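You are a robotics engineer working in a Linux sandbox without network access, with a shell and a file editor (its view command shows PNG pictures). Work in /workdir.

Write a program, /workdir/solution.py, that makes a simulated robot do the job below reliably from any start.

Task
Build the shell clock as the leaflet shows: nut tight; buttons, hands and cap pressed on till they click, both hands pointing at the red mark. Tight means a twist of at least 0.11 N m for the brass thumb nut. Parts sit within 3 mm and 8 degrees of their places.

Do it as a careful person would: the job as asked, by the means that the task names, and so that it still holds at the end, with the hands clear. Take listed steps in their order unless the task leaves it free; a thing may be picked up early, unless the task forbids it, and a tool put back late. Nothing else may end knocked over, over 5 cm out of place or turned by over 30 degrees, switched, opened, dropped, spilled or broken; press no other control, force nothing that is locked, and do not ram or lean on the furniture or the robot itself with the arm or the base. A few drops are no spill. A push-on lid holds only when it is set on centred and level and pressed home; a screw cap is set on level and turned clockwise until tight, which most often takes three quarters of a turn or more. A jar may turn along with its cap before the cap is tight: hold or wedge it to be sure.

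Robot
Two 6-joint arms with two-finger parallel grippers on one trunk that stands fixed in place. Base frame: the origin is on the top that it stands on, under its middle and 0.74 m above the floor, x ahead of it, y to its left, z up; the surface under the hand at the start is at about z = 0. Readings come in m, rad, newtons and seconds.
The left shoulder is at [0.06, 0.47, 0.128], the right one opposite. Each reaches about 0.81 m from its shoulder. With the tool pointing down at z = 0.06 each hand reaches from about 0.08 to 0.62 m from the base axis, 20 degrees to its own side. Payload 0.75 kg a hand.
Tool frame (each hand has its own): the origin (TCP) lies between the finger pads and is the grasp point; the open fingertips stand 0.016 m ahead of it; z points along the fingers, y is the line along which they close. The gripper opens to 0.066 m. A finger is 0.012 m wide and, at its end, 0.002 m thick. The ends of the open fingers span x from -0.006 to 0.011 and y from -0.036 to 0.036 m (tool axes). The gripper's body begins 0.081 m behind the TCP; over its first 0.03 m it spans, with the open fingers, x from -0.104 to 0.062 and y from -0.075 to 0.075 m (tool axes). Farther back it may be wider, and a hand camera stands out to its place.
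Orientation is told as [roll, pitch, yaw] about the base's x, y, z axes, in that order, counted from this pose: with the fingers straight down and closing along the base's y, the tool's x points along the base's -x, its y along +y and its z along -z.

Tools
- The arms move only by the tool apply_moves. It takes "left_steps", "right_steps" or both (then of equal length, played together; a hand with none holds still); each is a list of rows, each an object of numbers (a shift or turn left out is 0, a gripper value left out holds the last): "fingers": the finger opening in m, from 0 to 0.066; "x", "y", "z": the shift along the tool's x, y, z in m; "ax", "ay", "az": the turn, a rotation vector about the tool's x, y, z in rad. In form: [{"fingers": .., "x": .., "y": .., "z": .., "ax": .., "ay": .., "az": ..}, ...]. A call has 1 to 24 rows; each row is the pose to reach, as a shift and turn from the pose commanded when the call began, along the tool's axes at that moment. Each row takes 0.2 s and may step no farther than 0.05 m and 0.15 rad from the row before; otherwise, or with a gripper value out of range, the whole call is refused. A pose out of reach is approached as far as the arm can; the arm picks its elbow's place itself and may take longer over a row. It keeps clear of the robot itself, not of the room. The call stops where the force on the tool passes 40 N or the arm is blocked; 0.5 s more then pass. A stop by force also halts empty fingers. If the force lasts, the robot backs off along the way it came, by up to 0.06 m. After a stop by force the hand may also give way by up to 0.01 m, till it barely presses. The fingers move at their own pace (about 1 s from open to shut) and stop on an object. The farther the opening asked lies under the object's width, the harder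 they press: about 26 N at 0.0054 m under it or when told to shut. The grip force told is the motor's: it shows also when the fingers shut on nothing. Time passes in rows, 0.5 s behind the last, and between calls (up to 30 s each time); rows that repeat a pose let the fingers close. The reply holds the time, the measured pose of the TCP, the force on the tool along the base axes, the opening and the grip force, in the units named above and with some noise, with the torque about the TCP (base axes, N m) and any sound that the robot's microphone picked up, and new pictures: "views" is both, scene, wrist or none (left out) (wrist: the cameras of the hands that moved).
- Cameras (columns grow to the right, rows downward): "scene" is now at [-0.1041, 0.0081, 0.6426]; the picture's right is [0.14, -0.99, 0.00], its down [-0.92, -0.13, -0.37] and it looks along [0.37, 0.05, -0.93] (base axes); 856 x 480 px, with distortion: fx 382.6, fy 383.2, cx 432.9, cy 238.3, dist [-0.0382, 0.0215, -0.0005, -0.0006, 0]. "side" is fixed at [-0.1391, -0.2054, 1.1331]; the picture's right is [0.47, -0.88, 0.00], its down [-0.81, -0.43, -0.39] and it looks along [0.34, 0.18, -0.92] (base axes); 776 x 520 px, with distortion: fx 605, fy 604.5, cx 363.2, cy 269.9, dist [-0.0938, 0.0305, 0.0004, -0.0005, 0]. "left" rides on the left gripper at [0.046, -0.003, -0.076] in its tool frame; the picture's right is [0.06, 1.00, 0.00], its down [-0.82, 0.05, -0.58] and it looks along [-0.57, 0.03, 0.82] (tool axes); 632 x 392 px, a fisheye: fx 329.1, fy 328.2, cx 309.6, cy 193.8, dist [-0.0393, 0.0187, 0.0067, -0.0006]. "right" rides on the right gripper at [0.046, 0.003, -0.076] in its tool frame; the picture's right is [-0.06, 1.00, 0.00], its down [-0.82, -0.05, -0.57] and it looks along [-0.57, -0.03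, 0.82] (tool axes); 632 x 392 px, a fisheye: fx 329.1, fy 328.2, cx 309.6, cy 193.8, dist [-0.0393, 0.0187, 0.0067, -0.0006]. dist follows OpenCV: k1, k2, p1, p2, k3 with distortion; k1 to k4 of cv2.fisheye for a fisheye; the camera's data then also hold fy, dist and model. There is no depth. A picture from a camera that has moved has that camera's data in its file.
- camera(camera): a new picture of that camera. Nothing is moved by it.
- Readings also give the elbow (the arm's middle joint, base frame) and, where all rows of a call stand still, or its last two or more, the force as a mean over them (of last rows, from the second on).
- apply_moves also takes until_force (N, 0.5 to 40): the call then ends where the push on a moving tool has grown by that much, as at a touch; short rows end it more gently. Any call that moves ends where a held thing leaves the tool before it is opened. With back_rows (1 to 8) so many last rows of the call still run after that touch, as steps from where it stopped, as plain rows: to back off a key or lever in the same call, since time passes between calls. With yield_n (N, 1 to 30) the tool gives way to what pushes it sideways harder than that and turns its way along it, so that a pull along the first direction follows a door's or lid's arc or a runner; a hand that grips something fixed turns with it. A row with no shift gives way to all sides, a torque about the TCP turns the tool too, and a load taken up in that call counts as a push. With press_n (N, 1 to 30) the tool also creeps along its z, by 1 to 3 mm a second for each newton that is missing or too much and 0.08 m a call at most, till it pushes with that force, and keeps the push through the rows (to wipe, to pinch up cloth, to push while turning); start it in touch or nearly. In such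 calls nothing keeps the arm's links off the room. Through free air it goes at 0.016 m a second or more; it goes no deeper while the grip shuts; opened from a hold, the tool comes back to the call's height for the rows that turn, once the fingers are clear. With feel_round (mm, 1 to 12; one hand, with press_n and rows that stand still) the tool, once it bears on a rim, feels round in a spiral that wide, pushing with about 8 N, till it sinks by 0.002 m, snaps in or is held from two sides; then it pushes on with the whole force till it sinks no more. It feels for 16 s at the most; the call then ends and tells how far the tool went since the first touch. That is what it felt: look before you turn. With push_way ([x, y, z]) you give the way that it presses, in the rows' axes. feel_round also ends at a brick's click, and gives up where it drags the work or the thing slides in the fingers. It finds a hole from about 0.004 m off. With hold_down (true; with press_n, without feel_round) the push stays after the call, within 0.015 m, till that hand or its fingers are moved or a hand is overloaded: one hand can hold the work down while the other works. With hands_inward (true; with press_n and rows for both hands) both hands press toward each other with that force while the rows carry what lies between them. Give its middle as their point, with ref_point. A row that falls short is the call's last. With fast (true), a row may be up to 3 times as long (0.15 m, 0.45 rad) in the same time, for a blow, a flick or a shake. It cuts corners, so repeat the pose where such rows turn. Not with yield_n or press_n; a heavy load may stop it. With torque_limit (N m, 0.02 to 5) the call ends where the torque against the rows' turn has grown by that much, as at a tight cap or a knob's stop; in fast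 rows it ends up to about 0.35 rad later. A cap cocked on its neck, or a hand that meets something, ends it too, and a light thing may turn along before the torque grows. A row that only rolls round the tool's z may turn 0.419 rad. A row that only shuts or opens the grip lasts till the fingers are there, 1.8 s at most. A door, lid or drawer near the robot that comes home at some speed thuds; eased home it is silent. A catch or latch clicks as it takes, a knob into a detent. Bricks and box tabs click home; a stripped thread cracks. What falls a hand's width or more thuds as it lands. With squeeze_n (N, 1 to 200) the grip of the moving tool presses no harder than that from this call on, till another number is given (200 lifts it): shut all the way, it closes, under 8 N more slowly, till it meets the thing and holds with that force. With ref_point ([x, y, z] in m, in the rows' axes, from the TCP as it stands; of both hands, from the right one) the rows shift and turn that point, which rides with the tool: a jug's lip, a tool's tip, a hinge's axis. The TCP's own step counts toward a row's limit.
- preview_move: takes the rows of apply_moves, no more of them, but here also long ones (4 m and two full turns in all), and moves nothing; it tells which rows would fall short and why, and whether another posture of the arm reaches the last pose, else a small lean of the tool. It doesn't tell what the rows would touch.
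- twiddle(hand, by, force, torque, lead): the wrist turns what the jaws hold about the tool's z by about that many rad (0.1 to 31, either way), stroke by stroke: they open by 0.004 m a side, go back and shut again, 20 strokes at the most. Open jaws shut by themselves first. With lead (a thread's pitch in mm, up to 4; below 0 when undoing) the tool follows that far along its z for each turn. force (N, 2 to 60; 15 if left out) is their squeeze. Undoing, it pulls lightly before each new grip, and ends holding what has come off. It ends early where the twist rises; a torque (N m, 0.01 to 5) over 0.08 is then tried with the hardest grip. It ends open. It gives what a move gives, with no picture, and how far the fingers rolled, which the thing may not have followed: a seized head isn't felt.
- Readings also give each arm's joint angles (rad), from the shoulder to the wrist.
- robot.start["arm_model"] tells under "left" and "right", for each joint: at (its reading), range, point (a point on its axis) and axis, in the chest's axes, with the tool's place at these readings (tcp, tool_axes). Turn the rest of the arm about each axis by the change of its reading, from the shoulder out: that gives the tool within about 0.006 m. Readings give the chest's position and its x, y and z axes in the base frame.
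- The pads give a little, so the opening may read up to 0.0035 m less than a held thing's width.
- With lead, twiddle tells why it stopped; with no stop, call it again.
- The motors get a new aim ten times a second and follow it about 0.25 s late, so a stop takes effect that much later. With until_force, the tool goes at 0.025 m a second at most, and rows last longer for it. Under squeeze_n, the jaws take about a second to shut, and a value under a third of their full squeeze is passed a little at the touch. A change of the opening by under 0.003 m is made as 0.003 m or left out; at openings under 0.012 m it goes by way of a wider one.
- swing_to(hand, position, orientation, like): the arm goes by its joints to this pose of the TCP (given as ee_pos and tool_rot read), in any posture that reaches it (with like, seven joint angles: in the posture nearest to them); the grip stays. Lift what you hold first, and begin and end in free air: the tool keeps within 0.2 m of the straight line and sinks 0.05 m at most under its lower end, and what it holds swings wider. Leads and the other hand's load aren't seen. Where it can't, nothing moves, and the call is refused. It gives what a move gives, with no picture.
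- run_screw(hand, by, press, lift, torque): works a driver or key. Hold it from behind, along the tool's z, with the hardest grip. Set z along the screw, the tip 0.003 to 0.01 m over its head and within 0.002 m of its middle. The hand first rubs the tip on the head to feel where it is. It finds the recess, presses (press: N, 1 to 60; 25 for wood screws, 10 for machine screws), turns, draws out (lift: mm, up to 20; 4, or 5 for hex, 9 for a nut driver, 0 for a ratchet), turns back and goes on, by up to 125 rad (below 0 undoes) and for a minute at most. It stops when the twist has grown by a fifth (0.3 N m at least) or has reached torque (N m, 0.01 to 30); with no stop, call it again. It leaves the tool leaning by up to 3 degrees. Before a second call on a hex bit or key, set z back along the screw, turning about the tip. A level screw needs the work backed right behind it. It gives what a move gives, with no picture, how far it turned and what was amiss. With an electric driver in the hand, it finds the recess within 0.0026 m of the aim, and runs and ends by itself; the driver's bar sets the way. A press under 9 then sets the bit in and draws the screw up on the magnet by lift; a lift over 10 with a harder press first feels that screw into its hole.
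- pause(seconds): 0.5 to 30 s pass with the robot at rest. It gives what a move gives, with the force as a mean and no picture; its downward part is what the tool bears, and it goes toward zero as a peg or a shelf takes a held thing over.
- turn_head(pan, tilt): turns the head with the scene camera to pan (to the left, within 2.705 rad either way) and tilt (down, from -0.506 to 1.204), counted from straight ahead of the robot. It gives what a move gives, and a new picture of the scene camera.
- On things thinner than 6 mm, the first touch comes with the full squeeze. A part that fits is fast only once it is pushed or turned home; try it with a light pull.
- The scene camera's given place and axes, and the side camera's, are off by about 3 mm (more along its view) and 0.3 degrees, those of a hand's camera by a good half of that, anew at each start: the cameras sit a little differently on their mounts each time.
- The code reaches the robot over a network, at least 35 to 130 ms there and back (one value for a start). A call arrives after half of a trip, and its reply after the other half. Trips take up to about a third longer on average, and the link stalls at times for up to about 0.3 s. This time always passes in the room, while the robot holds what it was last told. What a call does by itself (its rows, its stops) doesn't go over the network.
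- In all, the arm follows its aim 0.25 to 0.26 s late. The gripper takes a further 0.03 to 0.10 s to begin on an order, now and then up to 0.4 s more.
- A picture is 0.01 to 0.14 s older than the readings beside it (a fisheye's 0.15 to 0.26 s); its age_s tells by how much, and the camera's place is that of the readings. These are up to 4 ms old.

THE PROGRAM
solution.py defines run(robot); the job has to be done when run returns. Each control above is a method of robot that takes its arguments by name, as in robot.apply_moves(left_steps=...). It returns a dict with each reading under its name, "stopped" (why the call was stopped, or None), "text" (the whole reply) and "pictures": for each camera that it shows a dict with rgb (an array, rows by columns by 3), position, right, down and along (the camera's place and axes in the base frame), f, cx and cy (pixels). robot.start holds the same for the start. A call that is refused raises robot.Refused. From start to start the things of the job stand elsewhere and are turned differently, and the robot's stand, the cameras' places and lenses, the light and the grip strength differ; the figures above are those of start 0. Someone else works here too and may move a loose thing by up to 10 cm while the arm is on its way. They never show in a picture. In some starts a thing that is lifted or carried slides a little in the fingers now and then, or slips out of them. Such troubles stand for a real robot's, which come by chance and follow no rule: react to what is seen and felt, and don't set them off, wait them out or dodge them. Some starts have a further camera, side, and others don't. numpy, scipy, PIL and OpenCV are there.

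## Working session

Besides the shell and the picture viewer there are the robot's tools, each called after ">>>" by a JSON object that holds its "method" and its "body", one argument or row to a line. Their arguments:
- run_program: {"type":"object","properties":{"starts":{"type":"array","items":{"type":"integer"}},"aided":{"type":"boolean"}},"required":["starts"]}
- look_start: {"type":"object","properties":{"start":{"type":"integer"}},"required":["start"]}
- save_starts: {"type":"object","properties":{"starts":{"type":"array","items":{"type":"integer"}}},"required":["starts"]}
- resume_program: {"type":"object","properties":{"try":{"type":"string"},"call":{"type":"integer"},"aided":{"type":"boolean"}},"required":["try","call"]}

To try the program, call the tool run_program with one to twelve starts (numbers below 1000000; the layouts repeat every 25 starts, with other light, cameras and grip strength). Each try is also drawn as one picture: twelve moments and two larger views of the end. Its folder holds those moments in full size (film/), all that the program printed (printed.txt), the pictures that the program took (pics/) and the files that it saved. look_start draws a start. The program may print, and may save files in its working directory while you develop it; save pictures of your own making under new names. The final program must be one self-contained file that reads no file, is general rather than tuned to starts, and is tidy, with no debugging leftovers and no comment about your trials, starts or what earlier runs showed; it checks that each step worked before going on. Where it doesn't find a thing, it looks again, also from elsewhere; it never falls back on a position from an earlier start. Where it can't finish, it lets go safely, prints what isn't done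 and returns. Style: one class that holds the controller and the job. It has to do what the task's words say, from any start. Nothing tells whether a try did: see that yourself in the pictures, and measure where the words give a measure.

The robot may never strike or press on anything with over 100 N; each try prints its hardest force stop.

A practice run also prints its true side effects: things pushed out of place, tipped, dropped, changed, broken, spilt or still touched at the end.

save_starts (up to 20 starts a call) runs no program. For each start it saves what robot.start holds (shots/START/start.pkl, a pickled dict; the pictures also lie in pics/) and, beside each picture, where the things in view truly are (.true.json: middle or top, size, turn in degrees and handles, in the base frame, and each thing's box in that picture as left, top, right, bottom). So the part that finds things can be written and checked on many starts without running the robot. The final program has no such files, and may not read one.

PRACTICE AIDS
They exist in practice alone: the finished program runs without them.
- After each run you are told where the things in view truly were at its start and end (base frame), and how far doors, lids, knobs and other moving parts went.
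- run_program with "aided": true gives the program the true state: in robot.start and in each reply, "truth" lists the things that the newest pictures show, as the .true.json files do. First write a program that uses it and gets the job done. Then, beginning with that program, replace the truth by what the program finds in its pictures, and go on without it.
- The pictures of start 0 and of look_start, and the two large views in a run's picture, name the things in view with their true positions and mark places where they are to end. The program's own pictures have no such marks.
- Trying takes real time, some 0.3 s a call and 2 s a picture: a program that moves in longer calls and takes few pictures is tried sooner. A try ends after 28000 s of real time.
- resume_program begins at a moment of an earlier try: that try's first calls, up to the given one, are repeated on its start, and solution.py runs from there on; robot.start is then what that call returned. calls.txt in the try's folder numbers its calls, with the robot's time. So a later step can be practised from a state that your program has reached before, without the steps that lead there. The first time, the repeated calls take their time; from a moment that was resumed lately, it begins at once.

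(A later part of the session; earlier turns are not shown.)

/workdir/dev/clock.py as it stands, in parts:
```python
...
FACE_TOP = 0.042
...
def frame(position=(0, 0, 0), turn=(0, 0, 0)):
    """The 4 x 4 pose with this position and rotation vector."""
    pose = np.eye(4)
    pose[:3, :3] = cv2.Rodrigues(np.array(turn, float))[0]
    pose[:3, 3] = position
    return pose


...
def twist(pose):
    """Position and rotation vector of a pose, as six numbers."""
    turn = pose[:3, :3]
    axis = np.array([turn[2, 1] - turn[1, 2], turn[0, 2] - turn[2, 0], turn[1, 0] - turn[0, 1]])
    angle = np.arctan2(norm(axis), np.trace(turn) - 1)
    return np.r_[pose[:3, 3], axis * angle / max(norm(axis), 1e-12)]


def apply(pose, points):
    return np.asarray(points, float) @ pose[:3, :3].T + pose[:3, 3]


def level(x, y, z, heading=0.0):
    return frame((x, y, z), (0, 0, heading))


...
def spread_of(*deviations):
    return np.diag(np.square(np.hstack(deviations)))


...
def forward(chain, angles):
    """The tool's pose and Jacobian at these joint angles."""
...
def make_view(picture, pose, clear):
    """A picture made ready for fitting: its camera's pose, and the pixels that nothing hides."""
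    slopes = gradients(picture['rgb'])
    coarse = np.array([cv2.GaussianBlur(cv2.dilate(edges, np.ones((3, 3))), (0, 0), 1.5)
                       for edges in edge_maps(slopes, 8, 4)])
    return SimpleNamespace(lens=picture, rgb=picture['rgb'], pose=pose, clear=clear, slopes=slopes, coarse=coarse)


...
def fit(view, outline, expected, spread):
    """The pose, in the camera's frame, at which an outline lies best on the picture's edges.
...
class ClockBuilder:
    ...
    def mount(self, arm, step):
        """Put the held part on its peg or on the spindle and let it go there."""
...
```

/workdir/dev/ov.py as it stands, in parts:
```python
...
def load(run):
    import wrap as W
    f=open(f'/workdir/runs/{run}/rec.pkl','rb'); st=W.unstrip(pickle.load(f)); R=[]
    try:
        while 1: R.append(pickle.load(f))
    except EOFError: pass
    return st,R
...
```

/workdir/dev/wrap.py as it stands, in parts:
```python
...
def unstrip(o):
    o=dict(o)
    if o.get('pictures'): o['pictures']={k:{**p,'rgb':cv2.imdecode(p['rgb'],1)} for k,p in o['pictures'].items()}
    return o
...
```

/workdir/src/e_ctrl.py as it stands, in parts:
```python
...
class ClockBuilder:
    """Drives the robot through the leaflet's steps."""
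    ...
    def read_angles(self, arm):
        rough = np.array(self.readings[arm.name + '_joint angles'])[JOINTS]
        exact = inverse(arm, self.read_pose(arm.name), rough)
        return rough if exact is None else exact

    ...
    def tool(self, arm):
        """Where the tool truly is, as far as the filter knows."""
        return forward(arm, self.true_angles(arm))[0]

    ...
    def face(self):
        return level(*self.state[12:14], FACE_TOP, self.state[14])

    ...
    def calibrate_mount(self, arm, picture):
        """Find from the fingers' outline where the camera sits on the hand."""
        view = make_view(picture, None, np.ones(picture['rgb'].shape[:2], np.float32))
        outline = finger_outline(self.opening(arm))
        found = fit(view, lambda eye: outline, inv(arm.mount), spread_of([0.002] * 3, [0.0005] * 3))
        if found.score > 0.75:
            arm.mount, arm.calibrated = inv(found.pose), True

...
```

```bash
cd /workdir/dev; cat > k2.py <<'E'
"""true tool poses against read ones"""
from ov import *
import re,wrap as W
out={}
for run in sys.argv[1:]:
    st,R=load(run); c=ClockBuilder(SimpleNamespace(start=st))
    L=open(f'../runs/{run}/log.txt').read().split('\n')
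    offs={int(l.split()[0]):np.array(re.findall(r'-?\d+\.\d',l)[:9],float)/1000 for l in L if '  off ' in l}
    loose={k['n']:k for k in pickle.load(open('loose.pkl','rb')) if k['run']==run and k['truth']}
    for i,(ct,k,o) in enumerate(R,1):
        c.readings.update(o)
        if ct!='camera' or k['camera']=='scene': continue
        arm=c.arms[k['camera']=='right']
        if not arm.calibrated: c.calibrate_mount(arm,W.unstrip(o)['pictures'][arm.name])
        rec=out.setdefault((run,arm.name),dict(arm=arm,face=[],part=[]))
        if i in offs:
            c.state[arm.offsets]=offs[i][:6]; c.state[12:]=offs[i][6:]
            t=[t for t in o.get('truth') or [] if 'face' in t['name']]
            if t:
                F=level(*t[0]['centre'][:2],FACE_TOP,np.radians(t[0]['yaw']+90))
                rec['face'].append((i,c.read_angles(arm),F@inv(c.face())@c.tool(arm),F))
        if i in loose and float(loose[i]['score'])>.8:
            q=loose[i]; t=q['truth']
            if t['tilt']: continue
            rgb=cv2.imdecode(q['png'],1); v=make_view({**q['lens'],'rgb':rgb},q['pose'],np.float32(cv2.imdecode(q['clear'],0)))
            f=fit(v,partial(part_outline,q['kind']),inv(v.pose)@level(*q['at'][:2],t['foot_top_z'][0]),spread_of(.005,.005,.002,.02,.02,.1))
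            if f.score>.8: rec['part'].append((i,c.read_angles(arm),(arm.mount@f.pose)[:3,3],np.r_[t['centre'][:2],t['foot_top_z'][0]]))
pickle.dump(out,open('k2.pkl','wb'))
E
python k2.py 019_start25 019_start32 019_start39 019_start49
cat > k3.py <<'E'
from ov import *
from scipy.optimize import least_squares
np.set_printoptions(precision=1,suppress=True,linewidth=220,floatmode='fixed')
D=pickle.load(open('k2.pkl','rb'))
for key,r in D.items():
    arm=r['arm']
    if len(r['face'])<8: continue
    e=np.array([twist(inv(forward(arm,q)[0])@T) for _,q,T,F in r['face']])*1000
    print(key,len(r['face']),len(r['part']),'tool-frame error mean',e.mean(0),'sd',e.std(0))
    def model(x,q): return forward(arm,q+x[:6])[0]@frame(x[6:9],x[9:12])
    for name,sg in (('joints',[.05]*6+[1e-6]*6),('tool',[1e-6]*6+[.01]*3+[.1]*3),('both',[.015]*6+[.005]*3+[.06]*3)):
        def res(x,part=True):
            a=[twist(inv(model(x,q))@T)/([.001]*3+[.005]*3) for _,q,T,F in r['face']]
            b=[(apply(model(x,q),p)-w)/.001 for _,q,p,w in r['part']] if part else []
            return np.concatenate(a+b+[x/sg])
        x=least_squares(res,np.zeros(12),x_scale=sg).x; z=res(x); n=len(r['face'])
        a=z[:6*n].reshape(-1,6)*([1]*3+[5]*3); b=z[6*n:-12].reshape(-1,3)
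        print('  %-6s'%name,x[:6]*1000,x[6:]*1000,'rms face',np.sqrt((a**2).mean(0)),'part',np.sqrt((b**2).mean(0)) if len(b) else '')
E
python k3.py
```

```text
('019_start25', 'left') 36 16 tool-frame error mean [ -3.6  -0.1   0.5 -59.0 -22.0  49.5] sd [ 1.0  2.7  1.1 24.0 33.3 11.9]
  joints [ 28.2  12.2 -18.3 -74.6   6.3  -7.7] [-0.0 -0.0 -0.0 -0.0  0.0  0.0] rms face [1.2 0.7 0.4 2.9 1.6 4.7] part [2.1 0.3 0.3]
  tool   [-0.0  0.0 -0.0 -0.0 -0.0 -0.0] [ -3.0   0.6   0.1 -59.7 -21.3  49.5] rms face [ 1.2  2.8  1.0 23.5 33.8 11.5] part [1.5 2.6 0.9]
  both   [ 25.2  12.8  -8.5 -72.7  -4.9  -0.6] [-0.5 -1.3 -3.1 -3.2 -0.0 10.3] rms face [0.8 0.8 0.5 2.2 2.2 4.6] part [1.1 0.3 0.6]
('019_start32', 'left') 46 13 tool-frame error mean [  0.6   1.0  -2.2  -6.1   5.5 -31.4] sd [0.9 0.8 0.4 5.9 4.1 4.0]
  joints [ 1.1  0.2 -7.1 -8.7 13.1 33.6] [-0.0 -0.0 -0.0  0.0  0.0 -0.0] rms face [0.5 0.5 0.4 1.8 1.6 3.5] part [0.2 0.4 0.5]
  tool   [-0.0 -0.0  0.0 -0.0  0.0  0.0] [  0.5   0.9  -1.9  -6.1   5.4 -31.4] rms face [0.9 0.8 0.5 5.9 4.1 4.0] part [0.5 0.7 0.8]
  both   [ 1.1  0.2 -5.9 -9.6 11.3  2.0] [ -0.1  -0.2  -0.4   1.2   0.9 -31.8] rms face [0.5 0.5 0.4 1.7 1.9 3.4] part [0.2 0.4 0.6]
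('019_start39', 'left') 8 8 tool-frame error mean [  -5.7   -8.2   -4.5    8.3  -40.3 -101.5] sd [ 1.8  2.1  0.5 11.1  3.6  3.0]
  joints [ 14.2 -12.6  13.1  -4.5 -39.7 116.3] [ 0.0 -0.0 -0.0 -0.0 -0.0 -0.0] rms face [1.3 0.8 0.7 1.7 3.3 3.0] part [1.4 2.2 0.9]
  tool   [ 0.0 -0.0 -0.0  0.0 -0.0  0.0] [  -5.1   -6.8   -3.4    6.9  -39.6 -101.6] rms face [ 2.1  2.5  1.2 11.2  3.5  3.1] part [1.6 2.0 1.3]
  both   [  9.3  -7.7   7.4  -4.1 -33.3   6.6] [  -0.1   -2.7   -1.1    1.5   -6.8 -104.9] rms face [1.5 0.6 0.7 2.2 2.6 3.0] part [1.0 2.1 0.9]
('019_start39', 'right') 64 26 tool-frame error mean [  -1.4    0.0    2.5   52.8   -5.2 -129.2] sd [ 3.0  2.6  0.6 83.3 53.7 16.8]
  joints [  48.5   10.5   -9.8 -121.3   -7.4  -37.0] [-0.0  0.0 -0.0  0.0 -0.0 -0.0] rms face [0.8 1.3 0.4 3.5 2.2 4.4] part [2.7 1.0 0.5]
  tool   [-0.0  0.0 -0.0 -0.0 -0.0 -0.0] [  -2.0   -0.5    2.8   53.5   -5.8 -129.3] rms face [ 3.0  2.8  0.7 83.4 53.3 16.8] part [2.8 2.6 1.4]
  both   [  47.3   10.9   -9.3 -119.2   -7.9   -2.3] [ -0.1   0.3  -0.3   3.8  -1.0 -36.7] rms face [0.8 1.2 0.4 2.9 2.1 4.3] part [2.6 0.9 0.5]
('019_start49', 'left') 37 18 tool-frame error mean [ -2.2  -7.8  -2.2  38.7 -29.5 -55.0] sd [ 4.9  5.2  0.4 33.5 27.2  8.4]
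  joints [  0.9 -13.4  14.3  50.8 -40.0  50.1] [ 0.0 -0.0  0.0  0.0 -0.0 -0.0] rms face [1.6 1.6 0.8 2.6 4.2 5.8] part [2.1 2.1 1.1]
  tool   [ 0.0 -0.0 -0.0  0.0 -0.0  0.0] [ -3.0  -8.5  -2.2  39.6 -30.2 -55.1] rms face [ 5.0  5.1  0.5 33.2 27.4  8.8] part [2.2 2.9 0.5]
  both   [ -0.9  -9.4   4.6  50.2 -31.5   2.8] [  1.4  -1.2   1.0   0.4  -5.6 -45.5] rms face [1.2 1.5 0.6 3.8 3.0 5.8] part [1.8 2.0 1.0]
```

```bash
cd /workdir; wc -l src/*.py
```

```text
   90 src/a_head.py
  107 src/b_geom.py
  263 src/c_vision.py
  144 src/d_top.py
  381 src/e_ctrl.py
  205 src/f_plan.py
  404 src/g_job.py
 1594 total
```

```bash
cd /workdir; cat src/a_head.py src/b_geom.py src/c_vision.py
```

```text
"""Build the shell clock of the leaflet with a two-armed robot.

The head camera finds the mat, the clock face and the loose parts. The hand cameras fit
outline models to them, to the held part and to the fingers, and a Kalman filter learns
the arms' joint offsets from every sight of the face. Each part is picked with the tool
leaning only as far as the reach demands, and is passed over the table to the other arm
where one arm cannot do both ends.
"""
from collections import namedtuple
from functools import partial
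from itertools import product
from types import SimpleNamespace

import cv2
import numpy as np
from numpy.linalg import inv, norm
from scipy import ndimage
from scipy.optimize import linear_sum_assignment

# ---------------------------------------------------------------- the kit (metres)

MAT_TOP = 0.012
FACE_TOP = 0.042
FACE_RADIUS = 0.1148
FACE_THICKNESS = 0.010
PEG_CIRCLE = 0.089
PEG_RADIUS = 0.0029
PEG_HEIGHT = 0.0065
SPINDLE_HEIGHT = 0.046
LEAFLET_WIDTH = 0.42
LEAFLET_GAP = 0.012
LEAFLET_LEAN = 0.48

# wall: height of the side that is gripped; tips: how far above the foot the fingers end;
# ledge: height above the face of the first tight step that the hole has to pass;
# seat: height above the face when mounted; colour: as a multiple of the mat's.
Kind = namedtuple('Kind', 'radius wall bevel height hole blade stand tips ledge seat colour')
KINDS = {kind: Kind(*np.array(sizes) / 1000, colour) for kind, sizes, colour in (
    ('starfish', (16, 10, 1, 13, 0, 0, 0, 2.5, 6.5, 0), (1.90, 1.15, 0.55)),
    ('scallop', (16, 10, 1, 16, 0, 0, 0, 2.5, 6.5, 0), (1.90, 1.25, 1.28)),
    ('cockle', (16, 10, 1, 18, 0, 0, 0, 2.5, 6.5, 0), (1.95, 1.82, 1.70)),
    ('sea glass', (16, 10, 1, 17, 0, 0, 0, 2.5, 6.5, 0), (0.55, 1.05, 0.95)),
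    ('washer', (13.7, 4, 0, 4, 4.8, 0, 8, -1, 18.5, 0), (1.55, 1.15, 0.78)),
    ('sand dollar', (27, 4, 0, 7, 4.5, 0, 8, -1, 18.5, 4), (1.90, 1.82, 1.70)),
    ('nut', (12.2, 8, 0, 8, 4, 0, 0, 2, 28, 11), (1.75, 1.50, 0.80)),
    ('hour hand', (8, 7, 0, 7, 3.2, 45, 0, 1.5, 29, 22), (0.55, 0.65, 1.03)),
    ('minute hand', (8, 7, 0, 7, 2.2, 67, 0, 1.5, 47, 31), (1.55, 0.80, 0.70)),
    ('cap', (7, 8, 0, 13, 0, 0, 0, 2, 46, 38.5), (1.90, 1.82, 1.75)),
)}
# The blades' half widths along their length.
BLADES = {'hour hand': ((0.011, 0.0037), (0.0305, 0.0063), (0.045, 0.0008)),
          'minute hand': ((0.011, 0.003), (0.0455, 0.0045), (0.067, 0.0007))}
BUTTONS = ('starfish', 'scallop', 'cockle', 'sea glass')

# The leaflet's steps: a part and the hour of its peg, or None for the spindle.
STEPS = (
    [('starfish', 12)]
    + [('scallop', hour) for hour in (3, 6, 9)]
    + [('cockle', hour) for hour in (1, 5, 7, 11)]
    + [('sea glass', hour) for hour in (2, 4, 8, 10)]
    + [(kind, None) for kind in ('washer', 'sand dollar', 'nut', 'hour hand', 'minute hand', 'cap')]
)

# ---------------------------------------------------------------- the robot

JOINTS = [0, 1, 3, 4, 5, 6]
STIFFNESS = np.array([100, 270, 300, 52, 82, 15.0])         # N m per rad
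SHAKE = np.array([5.5, 15, -11, 13, 3, 7]) / 1000           # rad that free a joint's friction
SAG = np.array([0, 0.04, 0.04, 0, 0, 0])                    # rad per metre of lever
ELBOW_OFFSET = 0.196                                        # the elbow's reading with the arm straight
FULL_OPENING = 0.066
PAD = np.array([0.0033, 0, 0.016])                          # middle of the fingertips' edge
# A finger's silhouette as its camera sees it, y counted outward from the pad.
FINGER = np.array([[20.3, 18.4, -35.6], [8.3, 2.5, 16], [8.7, -0.2, 16], [-1.3, -0.2, 16],
                   [-3.5, -0.2, 3.6], [-6.4, -0.2, -13.7], [-13.2, -0.2, -54]]) / 1000

PARK = (0.30, 0.47, 0.22)
CRUISE = 0.135                                              # height of the TCP between places
MAST = (-0.01, 0, 0.05, 0.6)                                # upright cylinders: x, y, radius, top
EASY_TILTS = np.radians([0, 5, 10, 15, 20])
HARD_TILTS = np.radians([-10, -20, 25, 30, -30, 35])
ALL_TURNS = np.arange(0, 360, 15)                              # degrees about a round part's axis
NARROW_TURNS = np.r_[-30:31:10, 150:211:10]
FINGER_ROOM = 0.006                                         # between an open finger and the part
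RUN_UP = 0.022                                              # length of a repeatable descent
TOUCH = 6.5                                                 # newtons read when the tool bears lightly
LOOK = 0.035                                                # height of the first look over a goal
STROKE = 2.75                                               # the wrist's turn to either side, on the nut
NUT_TWIST = 0.18                                            # N m beyond the wrist's friction; 0.11 is asked


# ---------------------------------------------------------------- geometry

def frame(position=(0, 0, 0), turn=(0, 0, 0)):
    """The 4 x 4 pose with this position and rotation vector."""
    pose = np.eye(4)
    pose[:3, :3] = cv2.Rodrigues(np.array(turn, float))[0]
    pose[:3, 3] = position
    return pose


def frame_of_axes(position, axes):
    """The pose whose x, y and z axes are nearest to the three given ones."""
    left, _, right = np.linalg.svd(np.array(axes, float).T)
    pose = frame(position)
    pose[:3, :3] = left @ right
    return pose


def twist(pose):
    """Position and rotation vector of a pose, as six numbers."""
    turn = pose[:3, :3]
    axis = np.array([turn[2, 1] - turn[1, 2], turn[0, 2] - turn[2, 0], turn[1, 0] - turn[0, 1]])
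    angle = np.arctan2(norm(axis), np.trace(turn) - 1)
    return np.r_[pose[:3, 3], axis * angle / max(norm(axis), 1e-12)]


def apply(pose, points):
    return np.asarray(points, float) @ pose[:3, :3].T + pose[:3, 3]


def level(x, y, z, heading=0.0):
    return frame((x, y, z), (0, 0, heading))


def raised(pose, height):
    return frame((0, 0, height)) @ pose


def heading_of(vector):
    return np.arctan2(vector[1], vector[0])


def slant_of(pose):
    """The angle between a pose's z axis and the vertical."""
    return np.arccos(np.clip(pose[2, 2], -1, 1))


def wrap(angle):
    return (angle + np.pi) % (2 * np.pi) - np.pi


def spread_of(*deviations):
    return np.diag(np.square(np.hstack(deviations)))


DOWN = np.diag([-1.0, 1, -1, 1])


def tool_frame(position, rotation):
    """The pose that a reading's position and [roll, pitch, yaw] tell."""
    roll, pitch, yaw = rotation
    return frame(position, (0, 0, yaw)) @ frame(turn=(0, pitch, 0)) @ frame(turn=(roll, 0, 0)) @ DOWN


def grasp(kind, tilt, tips):
    """The tool's pose in a part's frame, leaning along its x, the lower corner of the tips so high."""
    middle = max(KINDS[kind].wall / 2, tips + 0.002)
    overlap = (middle - tips - 0.005 * abs(np.sin(tilt))) / np.cos(tilt)
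    return frame((0, 0, middle), (0, -tilt, 0)) @ DOWN @ frame(np.array([0, 0, overlap]) - PAD)


def forward(chain, angles):
    """The tool's pose and Jacobian at these joint angles."""
    pose, axes, points = np.eye(4), [], []
    for axis, point, angle in zip(chain.axes, chain.points, angles - chain.angles):
        axes.append(pose[:3, :3] @ axis)
        points.append(apply(pose, point))
        joint = frame(turn=axis * angle)
        joint[:3, 3] = point - joint[:3, :3] @ point
        pose = pose @ joint
    pose = pose @ chain.tool
    return pose, np.vstack([np.cross(axes, pose[:3, 3] - np.array(points)).T, np.array(axes).T])


def inverse(chain, pose, angles=None):
    """Joint angles for a pose, near the given ones or else with the elbow up; None if there are none."""
    if angles is None:
        wrist = apply(pose, (0, 0, -chain.hand_length)) - chain.shoulder
        if norm(wrist) > chain.length - 0.001:
            return None
        bearing = heading_of(wrist)
        bend = 2 * np.arccos(norm(wrist) / chain.length)
        shoulder = np.pi / 2 - np.arctan2(wrist[2], norm(wrist[:2])) - bend / 2 + ELBOW_OFFSET
        roll = wrap(heading_of([pose[1, 1], -pose[0, 1]]) - bearing)
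        sense = np.sign(chain.axes[0, 2])
        angles = [sense * bearing, shoulder, bend + ELBOW_OFFSET, 0, np.pi - shoulder - bend, -sense * roll]
    angles = np.array(angles, float)
    for _ in range(25):
        reached, jacobian = forward(chain, angles)
        miss = np.r_[pose[:3, 3] - reached[:3, 3], twist(pose @ inv(reached))[3:]]
        if norm(miss) < 1e-6:
            return angles
        step = np.linalg.solve(jacobian.T @ jacobian + 1e-6 * np.eye(6), jacobian.T @ miss)
        angles += step / max(1, 2 * np.abs(step).max())
    return None


# ---------------------------------------------------------------- outlines
# An outline is an array of points on a thing's visible edges, each with the edge's direction.

def circle_edge(x, y, z, radius, count):
    angle = np.arange(count) * 2 * np.pi / count
    cos, sin = np.cos(angle), np.sin(angle)
    return np.c_[x + radius * cos, y + radius * sin, z + 0 * cos, -sin, cos, 0 * cos]


def straight_edges(corners, spacing):
    edges = []
    for start, end in zip(corners[:-1], corners[1:]):
        count = max(1, int(norm(end - start) / spacing))
        edges += [np.r_[start + (end - start) * (i + 0.5) / count, end - start] for i in range(count)]
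    return np.array(edges)


def cylinder_edge(eye, x, y, foot, top, radius, count):
    """The silhouette of an upright cylinder: near side of the foot, far side of the top, flanks."""
    edge = circle_edge(x, y, top, radius, count)
    toward = eye[:2] - (x, y)
    edge[(edge[:, :2] - (x, y)) @ toward > radius ** 2, 2] = foot
    if norm(toward) * (top - foot) > 0.003 * abs(eye[2] - foot) and norm(toward) > 1.5 * radius:
        for side in (-1, 1):
            angle = heading_of(toward) + side * np.arccos(radius / norm(toward))
            flank = np.array([[x + radius * np.cos(angle), y + radius * np.sin(angle), z] for z in (foot, top)])
            edge = np.vstack([edge, straight_edges(flank, 0.002)])
    return edge


def part_outline(kind, eye):
    """A part's silhouette, the near rim of its top, its hole and its blade."""
    part = KINDS[kind]
    rim = circle_edge(0, 0, part.wall - part.bevel, part.radius, 40)
    edges = [cylinder_edge(eye, 0, 0, part.bevel, part.wall - part.bevel, part.radius, 56),
             rim[(rim[:, :2] @ eye[:2] / part.radius - part.radius) * part.wall > 0.0008 * eye[2]]]
    if part.hole:
        edges.append(circle_edge(0, 0, part.height, part.hole, 16))
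    for side in (-1, 1) if part.blade else ():
        corners = np.array([(along, side * half_width, 0.001) for along, half_width in BLADES[kind]])
        edges.append(straight_edges(corners, 0.002))
    return np.vstack(edges)


def peg_place(hour):
    """A peg's x and y in the face's frame, whose x points at the red mark."""
    return PEG_CIRCLE * np.cos(hour * np.pi / 6), -PEG_CIRCLE * np.sin(hour * np.pi / 6)


def face_outline(placed, eye):
    """The rim, the pegs and the spindle, with the parts that are on them."""
    edges = [cylinder_edge(eye, 0, 0, -FACE_THICKNESS, 0, FACE_RADIUS, 180)]
    taken = {hour: kind for kind, hour in placed}
    for hour in range(1, 13):
        if hour in taken:
            button = KINDS[taken[hour]]
            edges.append(cylinder_edge(eye, *peg_place(hour), button.bevel, button.wall - button.bevel, button.radius, 24))
        else:
            edges.append(cylinder_edge(eye, *peg_place(hour), 0, PEG_HEIGHT, PEG_RADIUS, 12))
    return np.vstack(edges)


def finger_corners(opening, side):
    return (FINGER + (0, opening / 2, 0)) * (1, side, 1)


def finger_outline(opening):
    return np.vstack([straight_edges(finger_corners(opening, side), 0.0015) for side in (-1, 1)])


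# ---------------------------------------------------------------- pictures

def project(lens, points):
    """The pixels of points that are given in the camera's frame."""
    x, y, z = np.moveaxis(points, -1, 0)
    k = lens['dist']
    if lens['model'] == 'fisheye':
        radius = np.hypot(x, y) + 1e-12
        angle = np.minimum(np.arctan2(radius, z), 1.5)
        scale = angle * np.polyval([k[3], k[2], k[1], k[0], 1], angle ** 2) / radius
        x, y = x * scale, y * scale
    else:
        x, y = x / np.maximum(z, 1e-3), y / np.maximum(z, 1e-3)
        square = np.minimum(x * x + y * y, 4)
        scale = np.polyval([k[4], k[1], k[0], 1], square)
        x, y = (x * scale + 2 * k[2] * x * y + k[3] * (square + 2 * x * x),
                y * scale + k[2] * (square + 2 * y * y) + 2 * k[3] * x * y)
    return np.stack([x * lens['f'] + lens['cx'], y * lens['fy'] + lens['cy']], -1)


def camera_frame(picture):
    return frame_of_axes(picture['position'], [picture[axis] for axis in ('right', 'down', 'along')])


def sample(image, pixels):
    """The image's values at an array of pixels; zero outside it."""
    flat = np.float32(pixels).reshape(-1, pixels.shape[-2], 2)
    values = cv2.remap(image, flat, None, cv2.INTER_LINEAR)
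    return values.reshape(pixels.shape[:-1] + image.shape[2:])


def lab_of(rgb):
    return cv2.cvtColor(np.float32(np.clip(rgb, 0, 255)) / 255, cv2.COLOR_RGB2Lab) * np.float32([1, 1.3, 1.3])


def gradients(rgb):
    lab = cv2.GaussianBlur(lab_of(rgb), (0, 0), 0.8)
    return [cv2.Sobel(lab, cv2.CV_32F, dx, 1 - dx, ksize=3, scale=1 / 8) for dx in (1, 0)]


def edge_maps(slopes, count, full):
    """For so many directions, how clearly (0 to 1) an edge runs across each at every pixel."""
    across, down = slopes
    xx, xy, yy = (across * across).sum(2), (across * down).sum(2), (down * down).sum(2)
    total = xx + yy + 1e-6
    strength = np.minimum(np.sqrt(total) / full, 1)
    angles = np.arange(count) * np.pi / count
    return np.float32([strength * ((xx * c * c + 2 * xy * c * s + yy * s * s) / total) ** 2
                       for c, s in zip(np.cos(angles), np.sin(angles))])


def make_view(picture, pose, clear):
    """A picture made ready for fitting: its camera's pose, and the pixels that nothing hides."""
    slopes = gradients(picture['rgb'])
    coarse = np.array([cv2.GaussianBlur(cv2.dilate(edges, np.ones((3, 3))), (0, 0), 1.5)
                       for edges in edge_maps(slopes, 8, 4)])
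    return SimpleNamespace(lens=picture, rgb=picture['rgb'], pose=pose, clear=clear, slopes=slopes, coarse=coarse)


def sight_lines(view, outline, pose):
    """The outline's visible pixels, their normals, and how they move as the pose takes a small step."""
    edge = outline(inv(pose)[:3, 3])
    pixels = project(view.lens, apply(pose, edge[:, :3]))
    seen = sample(view.clear, pixels) > 0.99 if len(edge) else []
    edge, pixels = edge[seen], pixels[seen]
    steps = [edge[:, 3:]] + list(np.eye(3)) + [np.cross(axis, edge[:, :3]) for axis in np.eye(3)]
    moves = [(project(view.lens, apply(pose, edge[:, :3] + 1e-6 * step)) - pixels) / 1e-6 for step in steps]
    normals = moves[0][:, ::-1] * (1, -1) / (norm(moves[0], axis=1, keepdims=True) + 1e-9)
    return pixels, normals, np.stack(moves[1:], -1)


def nearest_edges(view, pixels, normals, reach):
    """For each pixel, how far along its normal the likeliest edge lies, and how far to trust it."""
    offsets = np.arange(-reach, reach + 0.01, 0.5)
    line = pixels[:, None] + normals[:, None] * offsets[:, None]
    slope = sum(sample(view.slopes[i], line) * normals[:, i, None, None] for i in (0, 1))
    strength = norm(slope, axis=2) * (sample(view.clear, line) > 0.99)
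    before, at, after = strength[:, :-2], strength[:, 1:-1], strength[:, 2:]
    peaks = (at >= before) & (at > after) & (before > 0) & (after > 0)
    merit = peaks * (np.minimum(at, 8) + 0.1 * at) * np.exp(-0.85 * (offsets[1:-1] / reach) ** 2)
    rows, best = np.arange(len(pixels)), merit.argmax(1)
    before, at, after = before[rows, best], at[rows, best], after[rows, best]
    shift = 0.25 * (before - after) / np.minimum(before - 2 * at + after, -1e-6)
    return offsets[best + 1] + np.clip(shift, -0.5, 0.5), np.clip((at - 1) / 2, 0, 1) * peaks[rows, best]


def refine(view, outline, expected, spread, step, reaches):
    """Pull an outline onto the picture's edges, starting one step from its expected pose."""
    prior = inv(spread)
    for reach in reaches:
        pixels, normals, moves = sight_lines(view, outline, expected @ frame(step[:3], step[3:]))
        if len(pixels) < 12:
            return SimpleNamespace(score=0, merit=-np.inf)
        offsets, trust = nearest_edges(view, pixels, normals, reach)
        slopes = np.einsum('ni,nij->nj', normals, moves)
        misses = offsets
        for _ in range(4):
            weights = 2 * trust / (1 + (4 * misses / reach) ** 2)
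            information = slopes.T @ (slopes * weights[:, None]) + prior
            change = np.linalg.solve(information, slopes.T @ (weights * offsets) - prior @ step)
            misses = offsets - slopes @ change
        step = step + change
    matches = np.sum(trust * np.exp(-misses ** 2 / 2))
    return SimpleNamespace(pose=expected @ frame(step[:3], step[3:]), step=step, spread=inv(information),
                           score=matches / max(len(pixels), 24), count=len(pixels),
                           merit=matches - 0.4 * len(pixels) - 0.3 * step @ prior @ step)


def best_of(fits):
    return max(fits, key=lambda found: found.merit)


def fit(view, outline, expected, spread):
    """The pose, in the camera's frame, at which an outline lies best on the picture's edges.

    The spread is the covariance of a step, in the thing's own frame, from the expected pose.
    The result's score is the share of the visible outline that found an edge.
    """
    pixels, normals, moves = sight_lines(view, outline, expected)
    if len(pixels) < 12:
        return SimpleNamespace(score=0, merit=-np.inf)
    steps = 1.3 * np.random.default_rng(0).normal(size=(3000, 6)) @ np.linalg.cholesky(spread).T
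    every = 1 + len(pixels) // 120
    shifts = np.einsum('nij,kj->kni', moves[::every], steps)
    places = np.clip(np.int32(np.rint(pixels[::every] + shifts)), 0, np.array(view.clear.shape[::-1]) - 1)
    columns, rows = places[..., 0], places[..., 1]
    directions = np.int32(np.rint(heading_of(normals[::every].T) * 8 / np.pi)) % 8
    merits = (view.coarse[directions, rows, columns] * view.clear[rows, columns]).mean(1)
    starts = [np.zeros(6)]
    for _ in range(5):
        best = merits.argmax()
        starts.append(steps[best])
        merits[norm(shifts - shifts[best], axis=2).mean(1) < 4] = -1
    return best_of(refine(view, outline, expected, spread, start, (8, 6, 4, 3, 3)) for start in starts)


def finger_mask(lens, mount, opening):
    """One where a hand camera looks past its fingers, zero elsewhere."""
    height, width = lens['rgb'].shape[:2]
    columns, rows = np.meshgrid(np.arange(width) - lens['cx'], np.arange(height) - lens['cy'])
    clear = np.float32(np.hypot(columns, rows) < 1.04 * lens['f'])
    for side, border in ((-1, 0), (1, width)):
        corners = finger_corners(opening, side)
        edge = project(lens, apply(inv(mount), straight_edges(corners, 0.001)[:, :3]))
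        shape = np.vstack([[[border, edge[0, 1] - 6]], edge, [[edge[-1, 0], height], [border, height]]])
        cv2.fillPoly(clear, [np.int32(np.rint(shape))], 0)
    return cv2.erode(clear, np.ones((7, 7)), borderValue=0)


def without(view, points):
    """The view with the hull of some points, given in the camera's frame, hidden."""
    hidden = np.zeros(view.clear.shape, np.uint8)
    cv2.fillConvexPoly(hidden, cv2.convexHull(np.int32(np.rint(project(view.lens, points)))), 1)
    return SimpleNamespace(**{**vars(view), 'clear': view.clear * (1 - cv2.dilate(hidden, np.ones((9, 9))))})


def fit_loose(view, kind, place, floors, leaning, shift):
    """Fit a part that lies about so far from a pose, level on one of some floors or perhaps leaning.

    Returns its pose in the base frame, or None. How high a part lies is known better from
    its floor than from its size in the picture. Each floor's height comes with a function
    that tells how far a place lies off that floor.
    """
    part, outline, eye = KINDS[kind], partial(part_outline, kind), view.pose[:3, 3]
    middle, fits = frame((0, 0, part.wall / 2)), []

    def height_at(lean):
        return part.radius * np.sin(lean) + part.wall / 2 * abs(np.cos(lean))

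    def attempt(floor, lean, way, tilt):
        pose = level(*place[:2, 3], floor + height_at(lean), heading_of(place[:3, 0]))
        pose = pose @ frame(turn=(lean * np.cos(way), lean * np.sin(way), 0)) @ inv(middle)
        spread = spread_of(shift, shift, 0.0012 + 0.01 * lean, tilt, tilt, 20 * shift)
        found = fit(view, outline, inv(view.pose) @ pose, spread)
        found.floor = floor
        if found.score:
            found.merit -= 6 if lean else 3000 * max(0, floors[floor]((view.pose @ found.pose)[:3, 3]) - 0.005)
        fits.append(found)

    for floor in floors:
        attempt(floor, 0, 0, 0.02)
    if leaning and max(found.score for found in fits) < 0.85:
        for lean, way in product((0.3, 0.65), np.arange(8) * np.pi / 4):
            attempt(min(floors), lean, way, 0.1)
    best = best_of(fits)
    if best.score < (0.6 if best.floor else 0.4):
        return None
    pose = view.pose @ best.pose @ middle
    height = best.floor + height_at(slant_of(pose))
    height = np.clip(pose[2, 3], height - 0.001, height + 0.0015 + 0.015 * slant_of(pose))
    pose[:3, 3] = eye + (pose[:3, 3] - eye) * (eye[2] - height) / (eye[2] - pose[2, 3])
    return pose @ inv(middle)
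```

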